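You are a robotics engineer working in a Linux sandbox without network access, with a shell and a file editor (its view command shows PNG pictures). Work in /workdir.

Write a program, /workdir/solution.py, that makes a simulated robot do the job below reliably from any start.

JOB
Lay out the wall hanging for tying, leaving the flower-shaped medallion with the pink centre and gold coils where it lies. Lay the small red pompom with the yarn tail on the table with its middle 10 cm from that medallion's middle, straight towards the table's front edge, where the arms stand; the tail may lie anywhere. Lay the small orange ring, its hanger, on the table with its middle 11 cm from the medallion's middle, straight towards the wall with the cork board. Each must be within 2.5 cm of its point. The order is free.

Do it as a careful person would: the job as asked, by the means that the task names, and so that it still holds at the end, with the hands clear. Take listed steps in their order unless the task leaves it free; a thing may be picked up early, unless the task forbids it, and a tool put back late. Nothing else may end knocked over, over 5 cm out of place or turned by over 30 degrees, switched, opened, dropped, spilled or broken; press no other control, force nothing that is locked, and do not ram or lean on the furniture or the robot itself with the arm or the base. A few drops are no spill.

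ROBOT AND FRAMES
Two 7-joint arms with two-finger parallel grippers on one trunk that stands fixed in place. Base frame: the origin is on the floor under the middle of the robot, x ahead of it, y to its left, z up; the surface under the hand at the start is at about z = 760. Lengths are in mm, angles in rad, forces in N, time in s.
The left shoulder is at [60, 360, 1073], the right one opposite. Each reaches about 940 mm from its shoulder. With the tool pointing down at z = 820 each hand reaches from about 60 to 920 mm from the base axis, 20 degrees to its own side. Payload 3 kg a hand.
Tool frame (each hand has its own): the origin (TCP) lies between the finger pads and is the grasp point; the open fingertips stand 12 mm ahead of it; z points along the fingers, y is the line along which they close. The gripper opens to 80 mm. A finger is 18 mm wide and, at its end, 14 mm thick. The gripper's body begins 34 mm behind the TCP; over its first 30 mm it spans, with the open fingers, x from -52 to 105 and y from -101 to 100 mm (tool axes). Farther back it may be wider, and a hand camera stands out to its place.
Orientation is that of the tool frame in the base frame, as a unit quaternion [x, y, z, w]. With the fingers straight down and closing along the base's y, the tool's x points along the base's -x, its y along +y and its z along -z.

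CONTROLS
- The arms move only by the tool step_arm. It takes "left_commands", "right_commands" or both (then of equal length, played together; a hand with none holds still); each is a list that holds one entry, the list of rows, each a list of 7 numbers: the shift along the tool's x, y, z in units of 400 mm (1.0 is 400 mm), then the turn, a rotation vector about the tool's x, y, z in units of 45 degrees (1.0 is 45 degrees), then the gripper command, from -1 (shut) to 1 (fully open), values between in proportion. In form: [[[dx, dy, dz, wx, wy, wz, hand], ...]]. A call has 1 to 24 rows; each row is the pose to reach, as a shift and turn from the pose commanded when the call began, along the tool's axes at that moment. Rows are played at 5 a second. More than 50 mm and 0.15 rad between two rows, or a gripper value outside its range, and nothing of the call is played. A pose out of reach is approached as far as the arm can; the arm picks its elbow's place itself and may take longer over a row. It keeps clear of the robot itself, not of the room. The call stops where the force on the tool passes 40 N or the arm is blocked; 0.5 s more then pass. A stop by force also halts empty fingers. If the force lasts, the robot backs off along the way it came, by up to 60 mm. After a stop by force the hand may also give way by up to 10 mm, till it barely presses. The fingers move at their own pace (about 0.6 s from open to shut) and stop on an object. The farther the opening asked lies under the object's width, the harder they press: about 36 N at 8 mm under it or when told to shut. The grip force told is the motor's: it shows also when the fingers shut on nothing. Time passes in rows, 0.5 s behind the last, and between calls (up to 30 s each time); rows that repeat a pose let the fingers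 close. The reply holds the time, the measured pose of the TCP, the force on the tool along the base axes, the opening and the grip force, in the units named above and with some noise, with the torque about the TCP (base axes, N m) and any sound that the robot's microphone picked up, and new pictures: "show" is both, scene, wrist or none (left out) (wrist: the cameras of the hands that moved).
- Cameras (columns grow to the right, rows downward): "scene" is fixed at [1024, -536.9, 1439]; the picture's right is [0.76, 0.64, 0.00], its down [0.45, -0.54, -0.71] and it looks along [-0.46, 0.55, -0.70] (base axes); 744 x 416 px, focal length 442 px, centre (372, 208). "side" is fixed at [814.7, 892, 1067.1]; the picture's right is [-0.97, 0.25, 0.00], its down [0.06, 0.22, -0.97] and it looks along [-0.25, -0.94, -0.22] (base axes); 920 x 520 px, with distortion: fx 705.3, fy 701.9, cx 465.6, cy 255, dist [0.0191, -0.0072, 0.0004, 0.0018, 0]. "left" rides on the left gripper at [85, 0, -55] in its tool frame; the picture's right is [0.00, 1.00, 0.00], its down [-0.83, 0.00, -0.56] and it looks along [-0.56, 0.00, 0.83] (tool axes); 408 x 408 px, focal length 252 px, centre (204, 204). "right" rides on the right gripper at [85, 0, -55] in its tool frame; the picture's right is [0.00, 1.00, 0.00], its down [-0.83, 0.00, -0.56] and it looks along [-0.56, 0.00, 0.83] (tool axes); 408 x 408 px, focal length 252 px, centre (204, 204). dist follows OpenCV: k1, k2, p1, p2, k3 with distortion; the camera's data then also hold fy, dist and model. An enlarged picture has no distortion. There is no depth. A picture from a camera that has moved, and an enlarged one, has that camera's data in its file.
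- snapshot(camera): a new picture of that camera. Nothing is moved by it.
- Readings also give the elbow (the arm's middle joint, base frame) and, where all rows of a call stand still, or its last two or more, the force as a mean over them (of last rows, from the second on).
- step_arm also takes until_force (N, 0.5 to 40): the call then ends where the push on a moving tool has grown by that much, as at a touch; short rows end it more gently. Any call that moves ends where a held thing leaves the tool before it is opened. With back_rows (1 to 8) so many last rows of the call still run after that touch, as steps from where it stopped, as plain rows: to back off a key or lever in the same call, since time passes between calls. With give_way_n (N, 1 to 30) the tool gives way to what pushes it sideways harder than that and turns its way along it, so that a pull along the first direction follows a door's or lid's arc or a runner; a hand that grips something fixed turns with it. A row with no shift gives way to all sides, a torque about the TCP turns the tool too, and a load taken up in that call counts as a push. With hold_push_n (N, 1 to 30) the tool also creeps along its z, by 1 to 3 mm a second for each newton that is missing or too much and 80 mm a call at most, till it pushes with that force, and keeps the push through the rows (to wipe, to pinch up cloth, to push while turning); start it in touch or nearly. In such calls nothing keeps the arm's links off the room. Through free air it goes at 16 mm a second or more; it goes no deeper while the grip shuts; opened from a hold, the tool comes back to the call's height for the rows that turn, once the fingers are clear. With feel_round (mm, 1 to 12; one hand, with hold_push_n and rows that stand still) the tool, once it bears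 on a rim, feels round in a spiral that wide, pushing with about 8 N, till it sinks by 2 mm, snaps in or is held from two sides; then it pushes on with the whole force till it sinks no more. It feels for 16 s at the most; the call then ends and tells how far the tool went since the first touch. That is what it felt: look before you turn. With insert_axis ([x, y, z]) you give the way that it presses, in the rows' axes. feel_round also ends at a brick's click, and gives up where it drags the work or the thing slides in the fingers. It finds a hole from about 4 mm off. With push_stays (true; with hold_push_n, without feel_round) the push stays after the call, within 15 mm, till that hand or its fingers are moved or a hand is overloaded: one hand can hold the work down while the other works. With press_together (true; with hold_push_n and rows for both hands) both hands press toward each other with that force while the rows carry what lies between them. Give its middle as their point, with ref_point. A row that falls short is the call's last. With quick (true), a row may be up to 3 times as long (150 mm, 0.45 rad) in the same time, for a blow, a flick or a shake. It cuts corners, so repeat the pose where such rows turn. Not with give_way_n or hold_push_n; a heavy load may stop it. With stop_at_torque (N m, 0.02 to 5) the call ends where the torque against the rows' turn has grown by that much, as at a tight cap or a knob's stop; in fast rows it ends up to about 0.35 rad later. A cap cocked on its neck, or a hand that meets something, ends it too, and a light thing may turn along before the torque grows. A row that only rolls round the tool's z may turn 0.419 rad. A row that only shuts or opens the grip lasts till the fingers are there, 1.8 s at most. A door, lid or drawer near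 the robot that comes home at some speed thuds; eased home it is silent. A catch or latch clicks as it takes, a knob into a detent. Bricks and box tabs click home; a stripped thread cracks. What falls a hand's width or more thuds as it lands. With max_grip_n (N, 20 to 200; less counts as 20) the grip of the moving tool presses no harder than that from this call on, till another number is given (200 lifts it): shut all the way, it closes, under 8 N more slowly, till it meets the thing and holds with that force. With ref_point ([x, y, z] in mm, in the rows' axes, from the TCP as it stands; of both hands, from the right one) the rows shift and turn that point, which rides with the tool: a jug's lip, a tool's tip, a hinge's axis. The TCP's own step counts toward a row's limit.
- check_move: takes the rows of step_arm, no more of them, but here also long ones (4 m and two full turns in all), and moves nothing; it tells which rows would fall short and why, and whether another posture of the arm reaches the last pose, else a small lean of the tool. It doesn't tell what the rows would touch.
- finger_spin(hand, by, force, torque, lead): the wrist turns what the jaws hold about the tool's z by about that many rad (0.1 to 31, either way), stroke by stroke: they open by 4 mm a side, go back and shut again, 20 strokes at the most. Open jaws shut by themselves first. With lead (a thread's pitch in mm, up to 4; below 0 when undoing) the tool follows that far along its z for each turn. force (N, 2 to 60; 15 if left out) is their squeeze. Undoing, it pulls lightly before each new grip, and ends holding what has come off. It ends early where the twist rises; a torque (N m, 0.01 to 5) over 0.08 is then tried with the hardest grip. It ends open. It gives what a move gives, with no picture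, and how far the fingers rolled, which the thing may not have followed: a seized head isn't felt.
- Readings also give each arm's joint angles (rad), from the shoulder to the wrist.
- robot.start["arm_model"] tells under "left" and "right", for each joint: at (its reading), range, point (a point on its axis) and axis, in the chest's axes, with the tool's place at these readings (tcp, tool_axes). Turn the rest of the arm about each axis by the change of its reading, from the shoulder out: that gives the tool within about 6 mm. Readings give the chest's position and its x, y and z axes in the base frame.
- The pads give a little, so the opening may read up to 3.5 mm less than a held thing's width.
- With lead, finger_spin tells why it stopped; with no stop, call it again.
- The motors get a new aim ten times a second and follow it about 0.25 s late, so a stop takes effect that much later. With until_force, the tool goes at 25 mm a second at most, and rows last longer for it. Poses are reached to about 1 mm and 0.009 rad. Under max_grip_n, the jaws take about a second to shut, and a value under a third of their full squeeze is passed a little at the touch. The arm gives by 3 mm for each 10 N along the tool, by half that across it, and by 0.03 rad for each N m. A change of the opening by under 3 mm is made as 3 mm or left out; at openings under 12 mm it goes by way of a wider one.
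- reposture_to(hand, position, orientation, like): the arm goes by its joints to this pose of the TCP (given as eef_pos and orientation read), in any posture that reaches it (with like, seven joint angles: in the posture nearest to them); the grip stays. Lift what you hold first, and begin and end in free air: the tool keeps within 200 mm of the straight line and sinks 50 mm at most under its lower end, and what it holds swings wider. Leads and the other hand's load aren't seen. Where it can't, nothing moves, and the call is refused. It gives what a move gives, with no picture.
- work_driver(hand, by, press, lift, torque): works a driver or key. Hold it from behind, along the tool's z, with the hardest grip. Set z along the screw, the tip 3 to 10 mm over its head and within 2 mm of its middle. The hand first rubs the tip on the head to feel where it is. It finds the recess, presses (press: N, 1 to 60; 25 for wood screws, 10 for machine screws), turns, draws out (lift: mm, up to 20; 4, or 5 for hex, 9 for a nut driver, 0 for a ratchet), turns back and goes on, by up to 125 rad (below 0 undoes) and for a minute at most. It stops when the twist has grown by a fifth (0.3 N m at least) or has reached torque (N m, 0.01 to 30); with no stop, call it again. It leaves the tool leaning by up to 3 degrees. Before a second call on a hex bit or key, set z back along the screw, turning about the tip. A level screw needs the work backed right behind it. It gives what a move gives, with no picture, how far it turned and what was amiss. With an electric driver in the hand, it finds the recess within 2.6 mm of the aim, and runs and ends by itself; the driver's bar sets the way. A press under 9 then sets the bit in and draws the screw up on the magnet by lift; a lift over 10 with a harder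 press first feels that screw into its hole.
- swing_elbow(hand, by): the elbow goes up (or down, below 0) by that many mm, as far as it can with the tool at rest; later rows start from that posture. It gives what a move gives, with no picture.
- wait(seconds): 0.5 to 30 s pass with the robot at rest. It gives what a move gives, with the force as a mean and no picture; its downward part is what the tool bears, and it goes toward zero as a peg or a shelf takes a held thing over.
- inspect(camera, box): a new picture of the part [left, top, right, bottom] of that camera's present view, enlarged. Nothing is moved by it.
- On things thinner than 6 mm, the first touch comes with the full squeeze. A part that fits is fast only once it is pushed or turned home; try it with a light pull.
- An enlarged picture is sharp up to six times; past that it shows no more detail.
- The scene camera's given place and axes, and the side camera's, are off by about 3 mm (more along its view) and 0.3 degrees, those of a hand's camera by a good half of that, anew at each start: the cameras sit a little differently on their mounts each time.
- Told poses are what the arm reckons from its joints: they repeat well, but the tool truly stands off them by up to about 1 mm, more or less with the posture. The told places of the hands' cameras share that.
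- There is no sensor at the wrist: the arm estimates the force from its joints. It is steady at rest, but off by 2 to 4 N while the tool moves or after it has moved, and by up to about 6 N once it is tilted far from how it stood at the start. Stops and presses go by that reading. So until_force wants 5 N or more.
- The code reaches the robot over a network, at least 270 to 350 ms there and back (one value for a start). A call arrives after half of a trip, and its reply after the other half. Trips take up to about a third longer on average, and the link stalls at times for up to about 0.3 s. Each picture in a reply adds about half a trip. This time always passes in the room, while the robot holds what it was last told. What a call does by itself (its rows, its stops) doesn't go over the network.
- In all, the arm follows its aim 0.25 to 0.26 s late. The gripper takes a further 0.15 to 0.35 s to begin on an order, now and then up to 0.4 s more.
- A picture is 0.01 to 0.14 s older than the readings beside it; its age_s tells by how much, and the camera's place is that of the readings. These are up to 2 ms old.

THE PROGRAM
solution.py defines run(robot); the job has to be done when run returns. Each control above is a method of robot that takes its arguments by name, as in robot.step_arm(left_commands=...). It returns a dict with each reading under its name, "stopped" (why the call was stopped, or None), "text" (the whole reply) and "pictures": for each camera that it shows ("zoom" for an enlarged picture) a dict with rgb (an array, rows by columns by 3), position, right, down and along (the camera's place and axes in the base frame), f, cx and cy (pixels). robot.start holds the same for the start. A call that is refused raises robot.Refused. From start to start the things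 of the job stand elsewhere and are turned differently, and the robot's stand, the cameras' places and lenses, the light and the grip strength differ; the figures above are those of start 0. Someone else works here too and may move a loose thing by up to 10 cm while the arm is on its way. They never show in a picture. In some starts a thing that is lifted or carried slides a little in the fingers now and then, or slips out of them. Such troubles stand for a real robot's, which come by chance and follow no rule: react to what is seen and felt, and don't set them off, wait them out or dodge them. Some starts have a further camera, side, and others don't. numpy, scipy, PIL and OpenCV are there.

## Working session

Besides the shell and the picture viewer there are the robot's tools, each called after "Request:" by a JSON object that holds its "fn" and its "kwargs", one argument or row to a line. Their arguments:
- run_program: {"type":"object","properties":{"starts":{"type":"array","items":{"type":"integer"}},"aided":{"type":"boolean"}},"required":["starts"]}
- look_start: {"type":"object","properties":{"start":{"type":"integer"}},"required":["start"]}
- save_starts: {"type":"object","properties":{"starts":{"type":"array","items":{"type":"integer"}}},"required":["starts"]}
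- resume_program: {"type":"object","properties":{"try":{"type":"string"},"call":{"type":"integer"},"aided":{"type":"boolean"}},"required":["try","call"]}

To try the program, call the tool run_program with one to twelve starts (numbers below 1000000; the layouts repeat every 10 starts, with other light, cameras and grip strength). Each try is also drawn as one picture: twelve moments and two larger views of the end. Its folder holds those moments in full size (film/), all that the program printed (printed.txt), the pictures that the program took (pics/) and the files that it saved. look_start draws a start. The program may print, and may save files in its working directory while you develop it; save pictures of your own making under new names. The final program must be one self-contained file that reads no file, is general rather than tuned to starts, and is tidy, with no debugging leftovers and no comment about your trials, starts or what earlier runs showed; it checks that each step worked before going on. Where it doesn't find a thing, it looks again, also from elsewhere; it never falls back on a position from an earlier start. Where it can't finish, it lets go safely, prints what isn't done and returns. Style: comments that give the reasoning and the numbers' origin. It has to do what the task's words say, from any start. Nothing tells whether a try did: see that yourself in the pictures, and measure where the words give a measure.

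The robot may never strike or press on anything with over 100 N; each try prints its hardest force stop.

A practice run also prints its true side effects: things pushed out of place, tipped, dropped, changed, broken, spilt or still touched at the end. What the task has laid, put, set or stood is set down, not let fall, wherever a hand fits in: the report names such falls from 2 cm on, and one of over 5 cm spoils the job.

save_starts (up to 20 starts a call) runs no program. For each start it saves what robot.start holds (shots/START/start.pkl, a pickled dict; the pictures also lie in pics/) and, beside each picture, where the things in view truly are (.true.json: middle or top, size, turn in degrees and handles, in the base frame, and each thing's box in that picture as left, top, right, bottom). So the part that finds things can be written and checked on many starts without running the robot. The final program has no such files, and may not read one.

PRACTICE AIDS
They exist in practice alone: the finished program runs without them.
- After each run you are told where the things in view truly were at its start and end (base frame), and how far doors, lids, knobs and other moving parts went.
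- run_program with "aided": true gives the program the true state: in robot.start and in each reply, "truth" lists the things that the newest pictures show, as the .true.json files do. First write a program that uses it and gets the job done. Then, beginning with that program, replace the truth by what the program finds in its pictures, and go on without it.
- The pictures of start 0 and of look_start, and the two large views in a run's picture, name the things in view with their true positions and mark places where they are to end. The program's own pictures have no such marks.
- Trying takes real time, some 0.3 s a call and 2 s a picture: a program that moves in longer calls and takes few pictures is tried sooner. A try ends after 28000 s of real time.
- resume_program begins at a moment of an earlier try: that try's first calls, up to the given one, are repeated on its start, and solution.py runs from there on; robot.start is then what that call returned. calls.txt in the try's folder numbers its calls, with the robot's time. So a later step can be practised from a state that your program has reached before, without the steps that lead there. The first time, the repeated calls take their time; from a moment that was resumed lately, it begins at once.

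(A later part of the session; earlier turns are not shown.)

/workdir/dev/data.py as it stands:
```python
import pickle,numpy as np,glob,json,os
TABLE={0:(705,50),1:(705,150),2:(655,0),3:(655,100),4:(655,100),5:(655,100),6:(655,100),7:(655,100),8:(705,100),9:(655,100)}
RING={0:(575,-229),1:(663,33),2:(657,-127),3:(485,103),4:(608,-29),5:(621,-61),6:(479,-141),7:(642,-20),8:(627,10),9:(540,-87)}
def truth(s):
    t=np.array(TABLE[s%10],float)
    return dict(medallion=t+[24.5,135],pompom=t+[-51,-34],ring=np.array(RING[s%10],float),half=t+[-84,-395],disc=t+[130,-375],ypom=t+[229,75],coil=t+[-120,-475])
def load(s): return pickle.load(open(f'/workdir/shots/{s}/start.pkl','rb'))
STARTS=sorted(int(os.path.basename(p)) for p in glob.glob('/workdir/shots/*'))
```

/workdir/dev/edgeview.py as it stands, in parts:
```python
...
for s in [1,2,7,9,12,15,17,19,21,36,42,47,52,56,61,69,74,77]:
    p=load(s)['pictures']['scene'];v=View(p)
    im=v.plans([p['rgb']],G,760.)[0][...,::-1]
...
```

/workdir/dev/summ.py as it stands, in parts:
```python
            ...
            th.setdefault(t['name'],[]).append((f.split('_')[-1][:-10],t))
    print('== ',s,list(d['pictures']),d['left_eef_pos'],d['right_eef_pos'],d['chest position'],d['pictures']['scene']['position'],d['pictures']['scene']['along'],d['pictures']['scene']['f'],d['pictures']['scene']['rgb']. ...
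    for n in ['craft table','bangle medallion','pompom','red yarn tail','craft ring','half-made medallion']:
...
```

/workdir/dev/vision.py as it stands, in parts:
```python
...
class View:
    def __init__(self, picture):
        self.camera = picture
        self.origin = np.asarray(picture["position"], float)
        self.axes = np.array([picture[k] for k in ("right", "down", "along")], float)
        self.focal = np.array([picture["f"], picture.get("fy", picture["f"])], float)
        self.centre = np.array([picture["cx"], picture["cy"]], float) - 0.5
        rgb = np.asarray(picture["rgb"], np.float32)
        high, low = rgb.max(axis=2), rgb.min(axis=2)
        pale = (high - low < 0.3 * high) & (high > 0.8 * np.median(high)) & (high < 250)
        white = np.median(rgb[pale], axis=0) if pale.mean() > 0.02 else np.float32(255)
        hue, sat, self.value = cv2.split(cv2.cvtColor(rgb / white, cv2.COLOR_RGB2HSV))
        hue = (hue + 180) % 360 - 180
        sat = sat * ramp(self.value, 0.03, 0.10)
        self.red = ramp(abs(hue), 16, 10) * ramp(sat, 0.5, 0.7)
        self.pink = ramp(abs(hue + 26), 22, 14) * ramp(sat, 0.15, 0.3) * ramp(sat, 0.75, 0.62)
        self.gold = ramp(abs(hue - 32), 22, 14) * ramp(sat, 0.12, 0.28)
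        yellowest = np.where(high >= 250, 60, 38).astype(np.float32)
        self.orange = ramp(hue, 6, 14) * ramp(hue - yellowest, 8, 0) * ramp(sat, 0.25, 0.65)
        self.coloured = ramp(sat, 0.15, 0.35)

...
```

View /workdir/dev/m1.png

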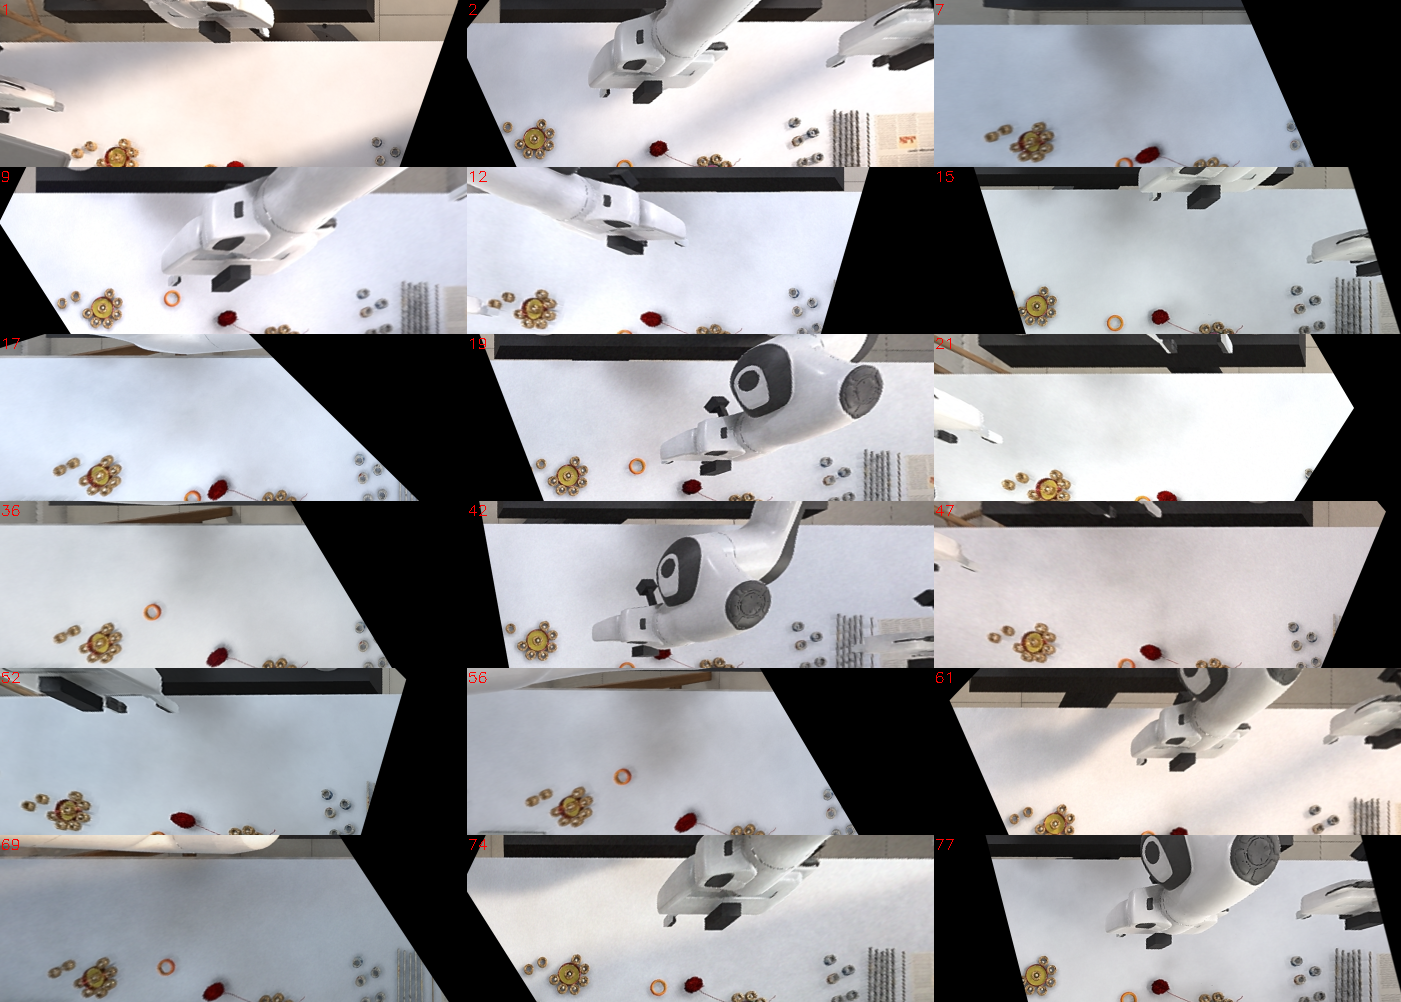

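```bash
cd /workdir; cat > solution.py <<'E'
"""Lay out a wall hanging: the red pompom in front of the pink medallion, the orange ring behind.

Every picture is redrawn as a plan of the table, where a thing is known by its colour and its
size in mm. Far cameras only suggest where to look; a hand's camera measures from close by.
The job is a loop: survey the layout, fetch one thing that is off its point, survey again. So a
thing that was moved by someone else, or that slipped, is simply fetched from where it now lies.

Lengths are in mm, angles in rad, forces in N. Places on the table are (x, y) in the base frame.
"""

import cv2
import numpy as np
from numpy.linalg import norm
from scipy.spatial.transform import Rotation

# --- The job -----------------------------------------------------------------------------------
BEHIND_MEDALLION = {"pompom": -100.0, "ring": 110.0}  # the task's measures, towards the wall
GOOD_ENOUGH = 12.0  # half of the task's 25 mm; the other half is left for the camera's error
ROUNDS = 10  # two are needed; the others are for slips, hand-overs and corrections
NOMINAL_TABLE = 760.0  # the task's figure, used until the fingers have felt the table
WORK_AREA = ((200.0, -850.0), (1000.0, 850.0))  # corners of what the arms' 920 mm can cover

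# --- The things: sizes as they lie on the table ------------------------------------------------
RADIUS = {"medallion": 63.0, "pompom": 18.0, "ring": 24.5}
MIDDLE_HEIGHT = {"medallion": 5.0, "pompom": 16.0, "ring": 3.7}
FLAT_HEIGHT = 10.0  # medallions, coils, bangles and rings are no higher than this

# --- Gripping ----------------------------------------------------------------------------------
FULLY_OPEN = 80.0
TIP_AHEAD = 12.0  # the fingertips stand this far ahead of the TCP
FINGER_WIDTH = 18.0
OPENING = {"pompom": 54.0, "ring": 66.0}  # the diameter and about 9 mm a side for aiming errors
TIP_HEIGHT = {"pompom": 4.0, "ring": 0.8}  # over the table: well under the thing's widest part
HELD_WIDTH = {"pompom": (2.5, 38.0), "ring": (40.0, 54.0)}  # yarn squashes, the ring doesn't
SQUEEZE = 20.0  # the gentlest grip there is, and plenty for a few grams
TOUCH = 7.0  # a moving arm misjudges its force by up to 4 N

# --- Heights of the fingertips over the table --------------------------------------------------
SEARCH_HEIGHT = 260.0  # over everything on the table; the camera takes in 0.5 m
SURVEY_HEIGHT = 170.0  # the whole layout, 250 mm long, fits into one picture
LOOK_HEIGHT = 110.0  # a thing and the room for the fingers round it are seen, fingers not in it
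HOVER_HEIGHT = 45.0  # just over a pompom, for a last look

# --- Motion: the longest step of a row, at five rows a second ----------------------------------
FAST, CARRY, CAREFUL, CREEP = 40.0, 20.0, 5.0, 2.5
TURN_STEP = 0.12  # a row may turn by 0.15
CALL_ROWS = 23  # a call takes 24 rows, and the last repeats the pose for the arm to settle
MAX_LEAN = np.radians(15)  # leaning more brings the camera, 105 mm out, down on flat things

CELL = 1.5  # a plan's resolution: a fifth of the ring's thickness
SURE = 0.35  # least score of a find: midway between a blurred true thing and its look-alikes


class Stuck(Exception):
    """The job cannot be finished."""


# ================================================================================================
# Seeing
# ================================================================================================

def ramp(value, zero, one):
    """0 at `zero`, 1 at `one` and in proportion between: a threshold that bears noise."""
    return np.clip((value - zero) / (one - zero), 0.0, 1.0)


def direction(angle):
    return np.array([np.cos(angle), np.sin(angle)])


def grid_over(low, high):
    """The (x, y) of each cell of a plan with these corners."""
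    return np.stack(np.mgrid[low[0]:high[0]:CELL, low[1]:high[1]:CELL], axis=-1)


def band(plan, inner, outer, eighth=None):
    """For each cell, the plan's mean between two radii round it, or over an eighth of that."""
    cells = int(outer / CELL) + 1
    x, y = np.mgrid[-cells:cells + 1, -cells:cells + 1] * CELL
    kernel = ramp(np.hypot(x, y), inner - CELL, inner) * ramp(np.hypot(x, y), outer + CELL, outer)
    if eighth is not None:
        kernel *= np.floor(np.arctan2(y, x) / (np.pi / 4)) % 8 == eighth
    return cv2.filter2D(plan, -1, kernel / kernel.sum(), borderType=cv2.BORDER_CONSTANT)


def all_round(plan, inner, outer):
    """The mean that six of a band's eight eighths reach, so that a quarter may be hidden."""
    return np.sort([band(plan, inner, outer, eighth) for eighth in range(8)], axis=0)[2]


def peak(grid, score, fit):
    """The best score, and its place refined by `fit`, which falls off evenly round a thing."""
    best = np.unravel_index(np.argmax(score), score.shape)
    near = norm(grid - grid[best], axis=-1) < 12
    top = fit[near] >= 0.97 * fit[near].max()
    return float(score[best]), grid[near][top].mean(axis=0)


class View:
    """One picture, sorted into the colours that matter and laid over the table."""

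    def __init__(self, picture, table):
        self.table = table
        self.origin = np.array(picture["position"], float)
        self.axes = np.array([picture[axis] for axis in ("right", "down", "along")], float)
        self.focal = np.array([picture["f"], picture.get("fy", picture["f"])], float)
        self.centre = np.array([picture["cx"], picture["cy"]], float) - 0.5  # to array indices
        self.distortion = picture.get("dist", np.zeros(5))

        # The white table fills most of a picture: dividing by it removes cast and exposure.
        rgb = np.asarray(picture["rgb"], np.float32)
        high, low = rgb.max(axis=2), rgb.min(axis=2)
        burnt_out = high >= 250
        pale = (high - low < 0.3 * high) & (high > 0.8 * np.median(high)) & ~burnt_out
        white = np.median(rgb[pale], axis=0) if pale.mean() > 0.02 else np.float32(255)
        hue, saturation, self.brightness = cv2.split(cv2.cvtColor(rgb / white, cv2.COLOR_RGB2HSV))
        hue = (hue + 180) % 360 - 180  # degrees, with red in the middle
        saturation *= ramp(self.brightness, 0.03, 0.10)  # the colour of black is only grain

        # Hue and saturation of the materials: red yarn 0 and 0.95, pink card -26 and 0.45, gold
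        # paper 32 and 0.4, the ring 30 and 0.8. Blur lowers the saturation of what is thin, and
        # orange turns yellow (60) where sunshine burns out the red channel.
        self.red = ramp(abs(hue), 16, 10) * ramp(saturation, 0.5, 0.7)
        self.pink = ramp(abs(hue + 26), 22, 14) * ramp(abs(saturation - 0.45), 0.3, 0.16)
        self.gold = ramp(abs(hue - 32), 22, 14) * ramp(saturation, 0.12, 0.28)
        too_yellow = hue - np.where(burnt_out, np.float32(60), np.float32(38))
        self.orange = ramp(hue, 6, 14) * ramp(too_yellow, 8, 0) * ramp(saturation, 0.25, 0.65)
        self.coloured = ramp(saturation, 0.15, 0.35)
        self.in_sight = np.ones_like(self.brightness)

    def plans(self, grid, height, *layers):
        """The layers as seen from above, true to scale at that height over the table."""
        points = np.dstack([grid, np.full(grid.shape[:2], self.table + height)])
        right, down, along = np.moveaxis((points - self.origin) @ self.axes.T, -1, 0)
        x, y = right / np.maximum(along, 1.0), down / np.maximum(along, 1.0)
        k1, k2, p1, p2, k3 = self.distortion
        r2 = np.minimum(x * x + y * y, 2.0)  # far outside the picture the polynomial folds back
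        gain = 1 + r2 * (k1 + r2 * (k2 + r2 * k3))
        bent = np.dstack([x * gain + 2 * p1 * x * y + p2 * (r2 + 2 * x * x),
                          y * gain + 2 * p2 * x * y + p1 * (r2 + 2 * y * y)])
        pixels = np.clip(bent * self.focal + self.centre, -9, 9999).astype(np.float32)
        return [cv2.remap(layer, pixels, None, cv2.INTER_LINEAR) for layer in layers]

    def match(self, name, area):
        """The best (score, place) for the thing between the area's corners; a full match is 1."""
        matcher = {"medallion": self._medallion, "pompom": self._pompom, "ring": self._ring}[name]
        return matcher(grid_over(*area), MIDDLE_HEIGHT[name])

    def find(self, name, near):
        """The thing's place, or None. The area takes in a move of 100 mm and the thing's size."""
        score, place = self.match(name, (near - 180, near + 180))
        return place if score >= SURE else None

    def _medallion(self, grid, height):
        # Pink card from 15 to 31 mm out, and coils all round from 35 to 63 mm. Plain pink card
        # has no coils, and other medallions no pink. Holes and gaps leave the coils' band 60 % gold.
        pink, gold = self.plans(grid, height, self.pink, self.gold)
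        score = np.minimum(band(pink, 17, 28) / 0.8, all_round(gold, 38, 60) / 0.6)
        return peak(grid, score, band(pink, 0, 31) + band(gold, 35, RADIUS["medallion"]))

    def _ring(self, grid, height):
        # Orange from 17 to 24.5 mm out and neither inside nor outside. Bangles are larger, coils
        # smaller and duller, and a medallion's middle has colour all round it.
        orange, coloured = self.plans(grid, height, self.orange, self.coloured)
        score = (all_round(orange, 18, 24) - band(orange, 0, 11) - band(orange, 31, 37)
                 - 0.5 * band(coloured, 31, 60))
        return peak(grid, score, band(orange, 18, 24))

    def _pompom(self, grid, height):
        # A red ball of the right size: the ball of yarn is more than twice as large. Opening the
        # mask by 13 mm takes off the tail, trimmings and bangles.
        red, in_sight = self.plans(grid, height, self.red, self.in_sight)
        brush = cv2.getStructuringElement(cv2.MORPH_ELLIPSE, (9, 9))
        mask = cv2.morphologyEx(np.uint8(cv2.blur(red, (3, 3)) > 0.5), cv2.MORPH_OPEN, brush)
        whole = cv2.erode(in_sight, None, borderType=cv2.BORDER_CONSTANT, borderValue=0) > 0.99
        count, labels = cv2.connectedComponents(mask)
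        best = (0.0, None)
        for blob in (labels == label for label in range(1, count)):
            if not whole[blob].all():  # cut off by the picture's edge, so its size is unknown
                continue
            place = grid[blob].mean(axis=0)
            # In the plan a ball is an ellipse, drawn out by the slant of the view.
            ray = np.array([*place, self.table + height]) - self.origin
            radii = 2 * np.sqrt(np.linalg.eigvalsh(np.cov(grid[blob].T)))
            radii[1] *= abs(ray[2]) / norm(ray)
            score = 1 - 2 * abs(radii / RADIUS["pompom"] - 1).max()
            if score > best[0]:
                best = (float(score), place)
        return best

    def clutter(self, grid):
        """1 where anything lies on the table or nothing is seen, 0 where the table is bare."""
        # Grey things show as darker than their surroundings; soft shadows don't.
        coloured, brightness, in_sight = self.plans(
            grid, FLAT_HEIGHT / 2, self.coloured, self.brightness, self.in_sight)
        surroundings = cv2.morphologyEx(brightness, cv2.MORPH_CLOSE, np.ones((15, 15), np.uint8))
        dark = ramp(brightness / (surroundings + 0.01), 0.75, 0.5)
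        return np.maximum.reduce([coloured, dark, 1 - in_sight])

    def front_edge(self):
        """(Length seen, heading of the way from the table's front edge to the wall behind it)."""
        # From the middle of the reach towards the robot, the first sharp drop in brightness (by
        # a seventh within 9 mm) is the edge. Shadows and sun patches fade over several cm.
        grid = grid_over((120, -700), (480, 700))
        brightness, in_sight = self.plans(grid, 0.0, self.brightness, self.in_sight)
        smooth = cv2.blur(brightness, (5, 3))
        drop = ((smooth[:-6] < 0.86 * smooth[6:]) & (in_sight[:-6] > 0.99))[::-1]
        columns = np.flatnonzero(drop.any(axis=0))
        points = grid[:-6][::-1][drop.argmax(axis=0)[columns], columns]
        # Arms in front of the edge give stray points: take the line with most points within 6 mm.
        best = (0.0, 0.0)
        for heading in np.radians(np.arange(-30, 30.1, 0.25)):
            depths = np.sort(points @ direction(heading))
            on_line = np.searchsorted(depths, depths + 6) - np.arange(len(depths))
            best = max(best, (CELL * on_line.max(initial=0), heading))
        return best


# ================================================================================================
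# Moving
# ================================================================================================

def attitude(yaw, lean):
    """Fingers down, the camera looking along `yaw`, the fingertips leaning out that way."""
    return Rotation.from_euler("ZY", np.stack([yaw, np.pi - lean], axis=-1))


def resample(states, measure, at):
    return np.stack([np.interp(at, measure, column) for column in states.T], axis=-1)


class Arm:
    """One arm, steered by the point between its fingertips."""

    def __init__(self, robot, side):
        self.robot, self.side = robot, side
        self.opening = FULLY_OPEN
        self.reply = robot.start

        model = robot.start["arm_model"][side]
        shoulder, elbow, wrist = np.array(model["point"])[[1, 3, 4]]
        self.shoulder = robot.start["chest position"] + shoulder @ robot.start["chest axes"]
        # 12 mm short of the fully stretched arm, where it follows its aim badly.
        self.span = norm(elbow - shoulder) + norm(wrist - elbow) - 12
        hand = model["tcp"] - wrist
        self.hand_length = abs(hand @ model["axis"][6]) + TIP_AHEAD
        self.hand_offset = norm(np.cross(hand, model["axis"][6]))

    @property
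    def turn(self):
        return Rotation.from_quat(self.reply[f"{self.side}_orientation"])

    @property
    def tip(self):
        return self.reply[f"{self.side}_eef_pos"] + self.turn.apply([0, 0, TIP_AHEAD])

    @property
    def width(self):
        return self.reply[f"{self.side}_width"]

    def distance(self, place):
        return norm(place - self.shoulder[:2])

    def bearing(self, place):
        """The yaw at which the hand is in line with its arm."""
        x, y = place - self.shoulder[:2]
        return np.arctan2(y, x)

    def lean_for(self, tip, yaw):
        """The least lean with which the fingertips reach that point; infinite if none does."""
        leans = np.linspace(0, MAX_LEAN, 31)
        fingers = attitude(np.full_like(leans, yaw), leans).apply([0, 0, 1])
        to_hand = tip - self.hand_length * fingers - self.shoulder
        # The wrist joint stands off the hand's axis, on the shoulder's side.
        across = norm(np.cross(to_hand, fingers), axis=1) - self.hand_offset
        reaches = np.hypot(across, np.sum(to_hand * fingers, axis=1)) <= self.span
        return leans[reaches.argmax()] if reaches.any() else np.inf

    def move(self, *tips, yaw=None, step=FAST, show="none", **options):
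        """Take the fingertips through these points; False if they were stopped or fell short."""
        side_axis, fingers = self.turn.apply([[0, 1, 0], [0, 0, 1]])
        yaw_now = np.arctan2(-side_axis[0], side_axis[1])
        yaw = yaw_now if yaw is None else yaw

        # States are (x, y, z, yaw, lean). A lean lowers the fingers' corners, so they go higher.
        corners = np.array([self.tip, *tips])
        way = np.r_[0, np.cumsum(norm(np.diff(corners, axis=0), axis=1) + 1e-6)]
        points = resample(corners, way, np.linspace(0, way[-1], 60))
        yaws = np.linspace(yaw_now, yaw, len(points))
        leans = np.minimum([self.lean_for(*pair) for pair in zip(points, yaws)], MAX_LEAN)
        states = np.c_[points, yaws, leans]
        states[1:, 2] += FINGER_WIDTH / 2 * np.sin(leans[1:])
        states[0, 4] = np.arcsin(fingers[:2] @ direction(yaw_now))

        # Each call eases in and out; its peak speed is 1.5 times its mean.
        change = np.diff(states, axis=0)
        rows_each = np.maximum(norm(change[:, :3], axis=1) / step,
                               norm(change[:, 3:], axis=1) / TURN_STEP)
        measure = np.r_[0, np.cumsum(1.5 * rows_each + 1e-6)]
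        calls = int(np.ceil(measure[-1] / CALL_ROWS))
        share = np.linspace(0, 1, int(np.ceil(measure[-1] / calls)) + 1)[1:]
        eased = np.r_[share ** 2 * (3 - 2 * share), 1]
        for call in range(calls):
            rows = self._rows(resample(states, measure, (call + eased) / calls * measure[-1]))
            self._play(rows, show if call == calls - 1 else "none", **options)
            if self.reply["stopped"]:
                return False
        return norm(self.tip - states[-1, :3]) < 5  # poses are reached to about 1 mm

    def set_opening(self, opening):
        """Work the fingers; rows that do nothing else last until the fingers are there."""
        self.opening = opening
        self._play([[0.0] * 6] * 3, "none", max_grip_n=SQUEEZE)

    def _rows(self, states):
        turns = attitude(states[:, 3], states[:, 4])
        tcps = states[:, :3] - turns.apply([0, 0, TIP_AHEAD])
        shifts = self.turn.inv().apply(tcps - self.reply[f"{self.side}_eef_pos"])
        return np.c_[shifts / 400, (self.turn.inv() * turns).as_rotvec() / (np.pi / 4)].tolist()

    def _play(self, rows, show, **options):
        grip = 2 * self.opening / FULLY_OPEN - 1
        options[f"{self.side}_commands"] = [[[*row, grip] for row in rows]]
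        if show != "none":
            options["show"] = show
        self.reply = self.robot.step_arm(**options)


# ================================================================================================
# The job
# ================================================================================================

class Job:
    def __init__(self, robot):
        self.robot = robot
        self.arms = [Arm(robot, "left"), Arm(robot, "right")]
        self.working = None  # the arm that is over the table; the other one is parked
        self.table = NOMINAL_TABLE
        self.heading = 0.0  # from the front edge to the wall; the robot faces about that way
        self.last_seen = {}
        self.unfinished = list(BEHIND_MEDALLION)

    def do(self):
        views = self.views(self.robot.start)
        length, heading = max(view.front_edge() for view in views)
        if length > 350:  # longer than any straight part of an arm
            self.heading = heading
        for name in RADIUS:
            places = self.candidates(name, views)
            if places:
                self.last_seen[name] = places[0]

        self.feel_table(*self.survey())
        for _ in range(ROUNDS):
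            self.survey()
            if not self.unfinished:
                return
            # A thing that lies on the other's point goes first; if both do, one is put aside.
            free = [name for name in self.unfinished if not self.point_taken(name)]
            self.fetch((free or self.unfinished)[0], aside=not free)
        self.survey()
        if self.unfinished:
            raise Stuck("it did not come to lie on its point")

    def point(self, name):
        return self.last_seen["medallion"] + BEHIND_MEDALLION[name] * direction(self.heading)

    def point_taken(self, name):
        """Whether the other thing lies where this one and its open fingers have to go."""
        other = "ring" if name == "pompom" else "pompom"
        room = OPENING[name] / 2 + FINGER_WIDTH + RADIUS[other]
        return other in self.last_seen and norm(self.last_seen[other] - self.point(name)) < room

    def over(self, place, height):
        return np.array([*place, self.table + height])

    # --- The arms --------------------------------------------------------------------------------

    def nearest_arm(self, place):
        return min(self.arms, key=lambda arm: arm.distance(place))

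    def arm_for(self, place):
        """The arm on the medallion's side if it gets there upright, else the nearer one."""
        arm = self.nearest_arm(self.last_seen.get("medallion", place))
        upright = arm.lean_for(self.over(place, 0), arm.bearing(place)) == 0
        return arm if upright else self.nearest_arm(place)

    def go(self, arm, place, height, yaw, show="none"):
        """A move through free air, with the other arm parked on its own side."""
        if arm is not self.working:
            other = self.arms[arm is self.arms[0]]
            # Over the table's front, 200 mm outside its shoulder: clear of the other's reach.
            park = other.shoulder[:2] + [330, np.copysign(200, other.shoulder[1])]
            if not other.move(self.over(park, SEARCH_HEIGHT), yaw=other.bearing(park)):
                raise Stuck(f"the {other.side} arm cannot be moved out of the way")
            self.working = arm
        arm.move(self.over(place, height), yaw=yaw, show=show)
        if arm.reply["stopped"]:
            raise Stuck(f"the {arm.side} arm met something: {arm.reply['stopped']}")

    def let_go(self, arm, opening):
        """Open only that far while down among the things, then rise and open fully."""
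        arm.set_opening(opening)
        if not arm.move(self.over(arm.tip[:2], LOOK_HEIGHT), step=CARRY):
            raise Stuck(f"the {arm.side} hand cannot rise from the table")
        arm.opening = FULLY_OPEN

    # --- Looking ---------------------------------------------------------------------------------

    def views(self, reply):
        return [View(picture, self.table) for picture in reply["pictures"].values()]

    def look(self, arm, place, height, yaw):
        self.go(arm, place, height, yaw, show="wrist")
        return View(arm.reply["pictures"][arm.side], self.table)

    def candidates(self, name, views):
        """The places where these views suggest the thing, the likeliest first."""
        matches = sorted((view.match(name, WORK_AREA) for view in views), key=lambda m: -m[0])
        return [place for score, place in matches if score >= SURE]

    def guesses(self, name):
        """Where to look, taking ever more trouble: last place, fixed cameras, the whole table."""
        if name in self.last_seen:
            yield self.last_seen.pop(name)
        for camera in ("scene", "side"):
            if camera in self.robot.start["pictures"]:
                yield from self.candidates(name, self.views(self.robot.snapshot(camera=camera)))
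        # The pictures of this sweep overlap, and the moving arms uncover the scene camera's view.
        for x, y in ((520, 450), (520, 150), (340, 150), (340, 450),
                     (520, -450), (520, -150), (340, -150), (340, -450)):
            place = np.array([x, y], float)
            arm = self.nearest_arm(place)
            self.go(arm, place, SEARCH_HEIGHT, 0.0, show="both")
            yield from self.candidates(name, self.views(arm.reply))

    def locate(self, name):
        """Find a thing and end right over it: (the arm, its view)."""
        for place in self.guesses(name):
            for _ in range(3):  # follow it if it lies off the middle of the picture
                arm = self.arm_for(place)
                if arm.lean_for(self.over(place, 0), arm.bearing(place)) > MAX_LEAN:
                    break
                view = self.look(arm, place, LOOK_HEIGHT, arm.bearing(place))
                aimed_at, place = place, view.find(name, place)
                if place is None:
                    break
                if norm(place - aimed_at) < 30:
                    self.last_seen[name] = place
                    return arm, view
        raise Stuck(f"the {name} is not to be seen within the arms' reach")

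    def survey(self):
        """Measure the layout in one picture, note what is off its point: (the arm, its view)."""
        for _ in range(4):
            if "medallion" not in self.last_seen:
                self.locate("medallion")
            expected = self.last_seen.pop("medallion")
            arm = self.nearest_arm(expected)
            # The camera looks ahead: from 80 mm before the medallion it has it in the middle.
            view = self.look(arm, expected - 80 * direction(self.heading), SURVEY_HEIGHT,
                             self.heading)
            medallion = view.find("medallion", expected)
            if medallion is not None:
                self.last_seen["medallion"] = medallion
                if norm(medallion - expected) < 30:
                    break
        else:
            raise Stuck("the medallion cannot be measured")

        self.unfinished = []
        for name in BEHIND_MEDALLION:
            place = view.find(name, medallion)
            if place is not None:
                self.last_seen[name] = place
                print(f"The {name} lies {norm(place - self.point(name)):.0f} mm from its point.")
            if place is None or norm(place - self.point(name)) > GOOD_ENOUGH:
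                self.unfinished.append(name)
        return arm, view

    # --- Choosing --------------------------------------------------------------------------------

    def bare_spot(self, view, near):
        """A place close to `near` with bare table all round it, as far as open fingers reach."""
        grid = grid_over(near - 170, near + 170)
        crowding = 1 - band(1 - view.clutter(grid), 0, 60)
        cost = crowding + norm(grid - near, axis=-1) / 5000  # 1 % of clutter weighs as 50 mm
        return grid[np.unravel_index(np.argmin(cost), cost.shape)]

    def free_yaw(self, arm, view, name, failed):
        """The yaw at which the open fingers come down farthest from the thing's neighbours."""
        place = self.last_seen[name]
        grid = grid_over(place - 90, place + 90)
        clutter = view.clutter(grid)

        def cost(yaw):
            # A finger is 14 mm thick at its end and 22 mm at a pompom's height; what lies within
            # 12 mm of that counts too, and the less the farther off it is.
            along = abs((grid - place) @ direction(yaw))
            out = abs((grid - place) @ direction(yaw + np.pi / 2)) - OPENING[name] / 2
            weight = ramp(along - FINGER_WIDTH / 2, 12, 0) * ramp(out - 22, 12, 0) * (out > -2)
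            covered = np.sum(weight * clutter) / np.sum(weight)
            repeated = sum(np.cos(yaw - old) ** 16 for old in failed)  # within about 20 degrees
            return (covered + 0.1 * repeated + 0.01 * abs(yaw - self.heading)
                    + 0.1 * arm.lean_for(self.over(place, 0), yaw))

        # Half a turn holds every grasp, and this half is within the last joint's range.
        return min(arm.bearing(place) + np.radians(np.arange(-90, 91, 6)), key=cost)

    def route(self, start, end):
        """The way from start to end, bent round the medallion so that nothing can fall on it."""
        centre = self.last_seen["medallion"]
        clear = RADIUS["medallion"] + RADIUS["ring"] + 12
        clear = min(clear, norm(end - centre))
        points = np.array([start, end])
        for _ in range(4):  # each pass spreads the points evenly and pushes them out again
            way = np.r_[0, np.cumsum(norm(np.diff(points, axis=0), axis=1) + 1e-6)]
            points = resample(points, way, np.linspace(0, way[-1], 40))
            outward = points[1:] - centre + 1e-3
            points[1:] = centre + outward * np.maximum(1, clear / norm(outward, axis=1))[:, None]
        return points

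    # --- Handling --------------------------------------------------------------------------------

    def feel_table(self, arm, view):
        """Touch bare table with the fingertips: the ring, 7 mm high, needs its height to 1 mm."""
        spot = self.bare_spot(view, self.point("pompom") - 50 * direction(self.heading))
        self.go(arm, spot, HOVER_HEIGHT, self.heading)
        arm.move(self.over(spot, 15), step=CAREFUL, until_force=TOUCH)
        if not arm.reply["stopped"]:
            arm.move(self.over(spot, -HOVER_HEIGHT), step=CREEP, until_force=TOUCH)
        if not arm.reply["stopped"]:
            raise Stuck("the table is not where it should be")
        self.table = arm.tip[2]
        self.let_go(arm, FULLY_OPEN)

    def holds(self, arm, name):
        least, most = HELD_WIDTH[name]
        return least < arm.width < most

    def grasp(self, arm, view, name, failed):
        """Come down round the thing and shut the fingers; True if it is then held."""
        place = self.last_seen[name]
        yaw = self.free_yaw(arm, view, name, failed)
        arm.opening = OPENING[name]
        last_look = self.look(arm, place, HOVER_HEIGHT, yaw).find(name, place)
        if last_look is not None:
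            self.last_seen[name] = last_look
        if last_look is None or norm(last_look - place) > 10:  # more than two looks differ
            print(f"The {name} is no longer where it was.")
            return False

        if not arm.move(self.over(last_look, TIP_HEIGHT[name]), step=CAREFUL, until_force=TOUCH):
            # A finger is on something. Just over a flat thing the fingers can still shut.
            print(f"A finger met something beside the {name}.")
            arm.move(arm.tip + [0, 0, 1.5], step=CAREFUL)
        if arm.tip[2] < self.table + FLAT_HEIGHT + 4:
            arm.set_opening(0.0)
            if self.holds(arm, name):
                return True
        print(f"The fingers did not get the {name}.")
        failed.append(yaw)
        return False

    def carry(self, arm, name, target):
        """Carry the held thing to the target and set it on the table; False if it was lost."""
        route = self.route(arm.tip[:2], target)
        # Low, so that a slip is a short fall: 10 mm over flat things, or 8 mm over the pompom
        # if the fingers, 50 mm to each side, pass it.
        lift = FLAT_HEIGHT + 10
        if name != "pompom" and "pompom" in self.last_seen:
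            if norm(route - self.last_seen["pompom"], axis=1).min() < RADIUS["pompom"] + 60:
                lift = 2 * MIDDLE_HEIGHT["pompom"] + 8
        path = [self.over(place, TIP_HEIGHT[name] + lift) for place in route]

        if not (arm.move(path[0], step=2 * CAREFUL) and self.holds(arm, name)):
            return False
        # Along the front edge, the fingers have room to open beside the medallion.
        if not (arm.move(*path[1:], yaw=self.heading, step=CARRY) and self.holds(arm, name)):
            return False
        self.lower(arm, name)
        return self.holds(arm, name)

    def lower(self, arm, name):
        """Down to the height of the grasp, or to a touch if the thing has slid in the fingers."""
        arm.move(self.over(arm.tip[:2], TIP_HEIGHT[name]), step=CAREFUL, until_force=TOUCH)

    def fetch(self, name, aside):
        """Bring a thing to its point, or else to bare table from where it can be brought there."""
        failed = []
        for _ in range(4):
            arm, view = self.locate(name)
            target = self.point(name)
            if aside or arm.lean_for(self.over(target, 0), self.heading) > MAX_LEAN:
                if not aside and arm is self.nearest_arm(self.last_seen["medallion"]):
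                    raise Stuck(f"the {name}'s point is out of reach")
                # 480 mm ahead and between the shoulders, both arms are at ease.
                middle = np.array([480.0, 0.0])
                target = self.bare_spot(self.look(arm, middle, SURVEY_HEIGHT, 0.0), middle)
                arm, view = self.locate(name)

            held = self.grasp(arm, view, name, failed)
            laid = held and self.carry(arm, name, target)
            if held:
                self.last_seen[name] = arm.tip[:2]
            if held and not laid:
                print(f"The {name} did not get there: {arm.reply['stopped'] or 'it was lost'}.")
                if self.holds(arm, name):
                    self.lower(arm, name)
            self.let_go(arm, OPENING[name])
            if laid:
                return

    def give_up(self):
        """Set down whatever is held and take the hand clear of the table."""
        arm = self.working
        if arm is None:
            return
        for name in BEHIND_MEDALLION:
            if arm.opening == 0 and self.holds(arm, name):
                self.lower(arm, name)
        self.let_go(arm, max(arm.opening, OPENING["ring"]))


def run(robot):
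    job = Job(robot)
    try:
        job.do()
        print("Done: the pompom and the ring lie on their points.")
    except (Stuck, robot.Refused) as trouble:
        print(f"Not done: the {' and the '.join(job.unfinished)} ({trouble}).")
        try:
            job.give_up()
        except (Stuck, robot.Refused) as further:
            print(f"The hand is not clear of the table ({further}).")
E
cat > dev/evalv.py <<'E'
import sys,time;sys.path.insert(0,'/workdir/dev');sys.path.insert(0,'/workdir')
from data import *;from solution import *
from multiprocessing import Pool
from scipy.spatial.transform import Rotation as R
cv2.setNumThreads(1)
def one(s):
    d=load(s);t=truth(s);out=[];edges=[]
    for cam,p in d['pictures'].items():
        v=View(p,760.)
        edges.append((*v.front_edge(),cam))
        for n in (sys.argv[1].split(',') if len(sys.argv)>1 else RADIUS):
            sc,pl=v.match(n,WORK_AREA)
            out.append((s,cam if cam in('scene','side') else 'hand',n,sc,999 if pl is None else np.linalg.norm(pl-t[n]),None if pl is None else (pl-TABLE[s%10]).astype(int).tolist()))
    # the same pictures with the robot turned against the table
    a=np.radians((s*7)%41-20);Q=R.from_euler('z',a).as_matrix();e2=[]
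    for cam,p in d['pictures'].items():
        p=dict(p);c=np.array([240,0,0.])
        p['position']=Q@(p['position']-c)+c
        for k in('right','down','along'):p[k]=Q@p[k]
        e2.append(View(p,760.).front_edge())
    return out,(s,max(edges),max(e2),a,[e for e in edges if abs(e[1])>0.03])
if __name__=='__main__':
    t0=time.time();res=Pool(2).map(one,STARTS);print(time.time()-t0);Rr=sum([r[0] for r in res],[])
    np.set_printoptions(precision=2,suppress=True,linewidth=200)
    for cam in('scene','side','hand'):
        for n in RADIUS:
            r=[x for x in Rr if x[1]==cam and x[2]==n];v=[x for x in r if x[4]<40 and x[3]>=SURE]
            if not r: continue
            print(cam,n,len(v),'/',len(r),'true',np.percentile([x[3] for x in v],[0,5,25,50]),'err',np.percentile([x[4] for x in v],[50,95,100]))
            print('      false',[(x[0],round(float(x[3]),2),x[5]) for x in sorted([x for x in r if x[4]>=40],key=lambda x:-x[3])[:4]])
    E=[r[1] for r in res]
    print('edge length',np.percentile([e[1][0] for e in E],[0,5,50]),'deg',np.degrees(np.percentile([e[1][1] for e in E],[0,50,100])))
    print('turned length',np.percentile([e[2][0] for e in E],[0,5,50]),'deg',np.degrees(np.percentile([e[2][1]-e[3] for e in E],[0,50,100])))
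    print('wrong lines',sorted([(x[0],round(np.degrees(x[1])),x[2],e[0]) for e in E for x in e[4]])[-6:])
E
python3 dev/evalv.py
```

```text
111.61511874198914
scene medallion 80 / 80 true [0.61 0.86 0.98 1.02] err [ 4.73 10.54 19.61]
      false []
scene pompom 80 / 80 true [0.39 0.66 0.71 0.78] err [ 5.13 11.79 17.79]
      false []
scene ring 80 / 80 true [0.62 0.69 0.76 0.8 ] err [ 5.   11.04 14.98]
      false []
side medallion 63 / 80 true [0.36 0.38 0.46 0.51] err [ 4.26 10.49 13.  ]
      false []
side pompom 80 / 80 true [0.6  0.63 0.68 0.71] err [ 4.71 10.19 16.7 ]
      false []
side ring 78 / 80 true [0.4  0.56 0.74 0.86] err [ 4.77 11.01 13.16]
      false []
hand medallion 96 / 160 true [0.36 0.77 0.97 1.03] err [2.69 5.39 7.44]
      false [(18, 0.09, [170, -389]), (9, 0.01, [-92, -407]), (40, 0.01, [-80, -399]), (78, 0.01, [-80, -399])]
hand pompom 94 / 160 true [0.57 0.6  0.66 0.71] err [2.55 5.69 7.43]
      false [(0, 0.0, None), (3, 0.0, None), (3, 0.0, None), (4, 0.0, None)]
hand ring 83 / 160 true [0.45 0.67 0.78 0.81] err [2.06 4.95 7.79]
      false [(35, 0.06, [321, 339]), (42, 0.03, [235, 72]), (73, 0.03, [320, 342]), (19, 0.03, [320, 337])]
edge length [504.   689.77 981.75] deg [-0.5   0.    0.75]
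turned length [357.   569.62 857.25] deg [-0.5   0.    0.75]
wrong lines [(np.float64(0.0), 30, 'right', 76), (np.float64(0.0), 30, 'right', 78), (np.float64(7.5), 17, 'left', 14), (np.float64(87.0), 2, 'left', 26), (np.float64(199.5), 2, 'left', 61), (np.float64(222.0), 2, 'side', 32)]
```

```bash
cd /workdir; cat > dev/close.py <<'E'
import sys,pickle;sys.path.insert(0,'/workdir')
import solution as S, numpy as np
for run in ('003_start0','003_start8'):
    L=pickle.load(open(f'runs/{run}/log.pkl','rb'))
    for r in L[1:]:
        p=r['pictures'].get('left')
        if p is None or 'left_eef_pos' not in r or r['left_eef_pos'][2]<815: continue
        v=S.View(p,760.);o=[]
        for t in r['truth']:
            n={'bangle medallion':'medallion','craft ring':'ring','pompom':'pompom'}.get(t['name'])
            c=np.array(t.get('centre',[0,0])[:2])
            if n and not(n=='pompom' and c[0]>850) and np.linalg.norm(c-r['left_eef_pos'][:2])<130:
                sc,pl=v.match(n,(c-100,c+100)); o.append(f"{n} {sc:.2f} {None if pl is None else np.round(pl-c,1)}")
        print(np.round(r['left_eef_pos']),o)
E
sed -i 's/RADIUS = {"medallion": 63.0, "pompom": 18.0/RADIUS = {"medallion": 63.0, "pompom": 20.0/; s/OPENING = {"pompom": 54.0/OPENING = {"pompom": 58.0/' solution.py; python3 dev/close.py
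```

```text
[680. 200. 949.] ['medallion 0.99 [1.  0.1]']
[730. 186. 900.] ['medallion 0.92 [0.5 0.5]']
[654.  15. 880.] ['pompom 0.76 [0.3 2. ]']
[654.  16. 880.] ['pompom 0.75 [0.4 1.9]']
[654.  15. 820.] ['pompom 0.68 [2.4 1.8]']
[629. 186. 880.] ['pompom 0.82 [0.8 2.1]', 'medallion 1.05 [2.2 0.2]']
[ 575. -229.  879.] ['ring 0.88 [-0.2  0.5]']
[ 575. -229.  879.] ['ring 0.87 [-0.2  0.5]']
[ 575. -230.  820.] ['ring 0.94 [-0.2  0.5]']
[839. 184. 879.] ['ring 0.84 [-0.2  0.5]', 'medallion 0.17 [26.3  3.3]']
[729. 186. 930.] ['pompom 0.00 None', 'ring 0.85 [-0.2  0.5]', 'medallion 0.90 [-0.2  0.7]']
[680. 200. 950.] ['medallion 1.00 [-0.7  1.2]']
[729. 235. 900.] ['medallion 0.96 [-0.8  1.4]']
[654.  66. 880.] ['pompom 0.78 [-0.2  2.5]', 'ring 0.77 [-0.2  2. ]']
[654.  66. 880.] ['pompom 0.77 [-0.2  2.4]', 'ring 0.78 [-0.2  2. ]']
[654.  66. 820.] ['pompom 0.73 [0.9 2.2]', 'ring 0.81 [-1.   2.8]']
[629. 234. 880.] ['pompom 0.83 [-0.1  2. ]', 'medallion 0.98 [-1.   0.5]']
[624.  17. 879.] ['ring 0.83 [-0.2  1.2]']
[624.  17. 879.] ['ring 0.83 [0. 1.]']
[624.  17. 819.] ['ring 0.84 [-0.5  1. ]']
[839. 234. 880.] ['ring 0.85 [-1.  2.]', 'medallion 0.17 [26.4  3.1]']
[729. 235. 930.] ['pompom 0.00 None', 'ring 0.86 [-1.8  1.2]', 'medallion 0.93 [0.2 1.2]']
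```

Request:
{"fn": "run_program", "kwargs": {
  "starts": [8]
}}

```text
start 8: the program ran to its end; ended at 81 s after 29 calls; force stops 0; side effects: none; picture: runs/007_start8/film.png
truly, at the start (base frame, mm): pompom middle [654.0, 66.0, 775.0]; craft table top [705.0, 100.0, 760.0], turned -90.0 degrees; craft ring middle [627.0, 10.0, 764.0], turned -10.0 degrees; plain paper coil middle [575.0, 480.0, 764.0], turned 62.0 degrees; plain paper coil middle [630.0, 490.0, 764.0], turned -20.0 degrees; plain paper coil middle [605.0, 535.0, 764.0], turned -157.0 degrees; plain paper coil middle [695.0, 505.0, 764.0], turned 3.0 degrees; red yarn tail middle [696.0, 205.0, 765.0]; plain paper coil middle [680.0, 548.0, 764.0], turned -23.0 degrees; bangle medallion middle [729.0, 235.0, 765.0], turned -90.0 degrees; newspaper tube middle [666.0, 602.0, 763.0], turned 0.0 degrees; plain paper coil middle [730.0, 540.0, 764.0], turned -3.0 degrees; newspaper tube middle [671.0, 620.0, 763.0], turned 0.0 degrees; newspaper tube middle [678.0, 637.0, 763.0], turned 0.0 degrees; newspaper tube middle [669.0, 654.0, 763.0], turned 1.0 degrees; half-made medallion middle [621.0, -295.0, 765.0], turned -90.0 degrees
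truly, at the end (base frame, mm): pompom middle [628.0, 235.0, 775.0]; craft table top [705.0, 100.0, 760.0], turned -90.0 degrees; craft ring middle [839.0, 236.0, 764.0], turned -8.0 degrees; red yarn tail middle [689.0, 238.0, 765.0]; bangle medallion middle [729.0, 235.0, 765.0], turned -90.0 degrees; plain paper coil middle [575.0, 480.0, 764.0], turned 62.0 degrees; plain paper coil middle [630.0, 490.0, 764.0], turned -20.0 degrees; yellow yarn tail middle [913.0, 283.0, 762.0]; plain paper coil middle [695.0, 505.0, 764.0], turned 3.0 degrees; pompom middle [934.0, 175.0, 774.0]; plain paper coil middle [605.0, 535.0, 764.0], turned -157.0 degrees; plain paper coil middle [680.0, 548.0, 764.0], turned -23.0 degrees; plain paper coil middle [730.0, 540.0, 764.0], turned -3.0 degrees; pompom middle [951.0, 99.0, 776.0]; gold paper coil middle [605.0, -415.0, 764.0], turned -42.0 degrees; gold paper coil middle [585.0, -375.0, 764.0], turned -10.0 degrees
truly, parts that move: hot glue stick slides from 0 (shut) to 55 (open) mm: 0 at the start, 0 to 0 on the way, 0 at the end
The pompom lies 1 mm from its point.
The pompom lies 1 mm from its point.
The ring lies 2 mm from its point.
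Done: the pompom and the ring lie on their points.
```

```bash
cd /workdir; cp solution.py dev/master.py; cat > dev/logwrap.py <<'E'


# ---- development only ----
_run = run
def run(robot):
    import builtins
    f = open("log.txt", "w"); n = [0]
    class Proxy:
        start = robot.start
        Refused = robot.Refused
        def __getattr__(self, name):
            fn = getattr(robot, name)
            def call(**kw):
                kw = HOOK(name, kw, n[0] + 1, robot)
                r = fn(**kw); n[0] += 1
                s = "left" if "left_commands" in kw else "right" if "right_commands" in kw else None
                if s:
                    rows = kw[s + "_commands"][0]
                    e = Rotation.from_quat(r[s + "_orientation"]); y, z = e.apply([[0, 1, 0], [0, 0, 1]])
                    extra = [l for l in r["text"].split("\n") if not l.startswith(("left", "right", "chest", "time"))]
                    f.write(f"{n[0]:3d} t{r['time']:6.1f} {s[0]} {len(rows):2d} {r[s+'_eef_pos']} yaw {np.degrees(np.arctan2(-y[0], y[1])):.0f} lean {np.degrees(np.arccos(min(1,-z[2]))):.1f} F{r[s+'_force']} w{r[s+'_width']} {'U' if 'until_force' in kw else ''} {kw.get('show','')} {r['stopped'] or ''} {' | '.join(extra)[:200]}\n")
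                else:
                    f.write(f"{n[0]:3d} {name} {kw}\n")
                f.flush()
                return r
            return call
    def pr(*a):
        builtins.print(*a); f.write("    >> " + " ".join(map(str, a)) + "\n")
    globals()["print"] = pr
    _run(Proxy())
def HOOK(name, kw, n, robot):
    return kw
E
cat > dev/build.sh <<'E'
#!/bin/bash
# build.sh final | dev [extra.py]
cd /workdir
if [ "$1" = final ]; then cp dev/master.py solution.py; else cat dev/master.py dev/logwrap.py $2 > solution.py; fi
E
chmod +x dev/build.sh; dev/build.sh dev; sed -e 's/score = 1 - 2 \* abs(radii/print(np.round(radii,1),end=" ");score = 1 - 2 * abs(radii/' dev/master.py > /tmp/sol2.py; sed -e "s#'/workdir')#'/tmp')#; s/import solution as S/import sol2 as S/" dev/close.py > /tmp/c2.py; python3 /tmp/c2.py | grep pompom | cut -c1-100
```

```text
[22.4 20.6] [654.  15. 880.] ['pompom 0.76 [0.3 2. ]']
[22.5 20.6] [654.  16. 880.] ['pompom 0.75 [0.4 1.9]']
[23.2 21.3] [654.  15. 820.] ['pompom 0.68 [2.4 1.8]']
[21.8 20.9] [629. 186. 880.] ['pompom 0.82 [0.8 2.1]', 'medallion 1.05 [2.2 0.2]']
[729. 186. 930.] ['pompom 0.00 None', 'ring 0.85 [-0.2  0.5]', 'medallion 0.90 [-0.2  0.7]']
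[22.2 20.8] [654.  66. 880.] ['pompom 0.78 [-0.2  2.5]', 'ring 0.77 [-0.2  2. ]']
[22.3 20.7] [654.  66. 880.] ['pompom 0.77 [-0.2  2.4]', 'ring 0.78 [-0.2  2. ]']
[22.7 20.9] [654.  66. 820.] ['pompom 0.73 [0.9 2.2]', 'ring 0.81 [-1.   2.8]']
[21.7 21.1] [629. 234. 880.] ['pompom 0.83 [-0.1  2. ]', 'medallion 0.98 [-1.   0.5]']
[729. 235. 930.] ['pompom 0.00 None', 'ring 0.86 [-1.8  1.2]', 'medallion 0.93 [0.2 1.2]']
```

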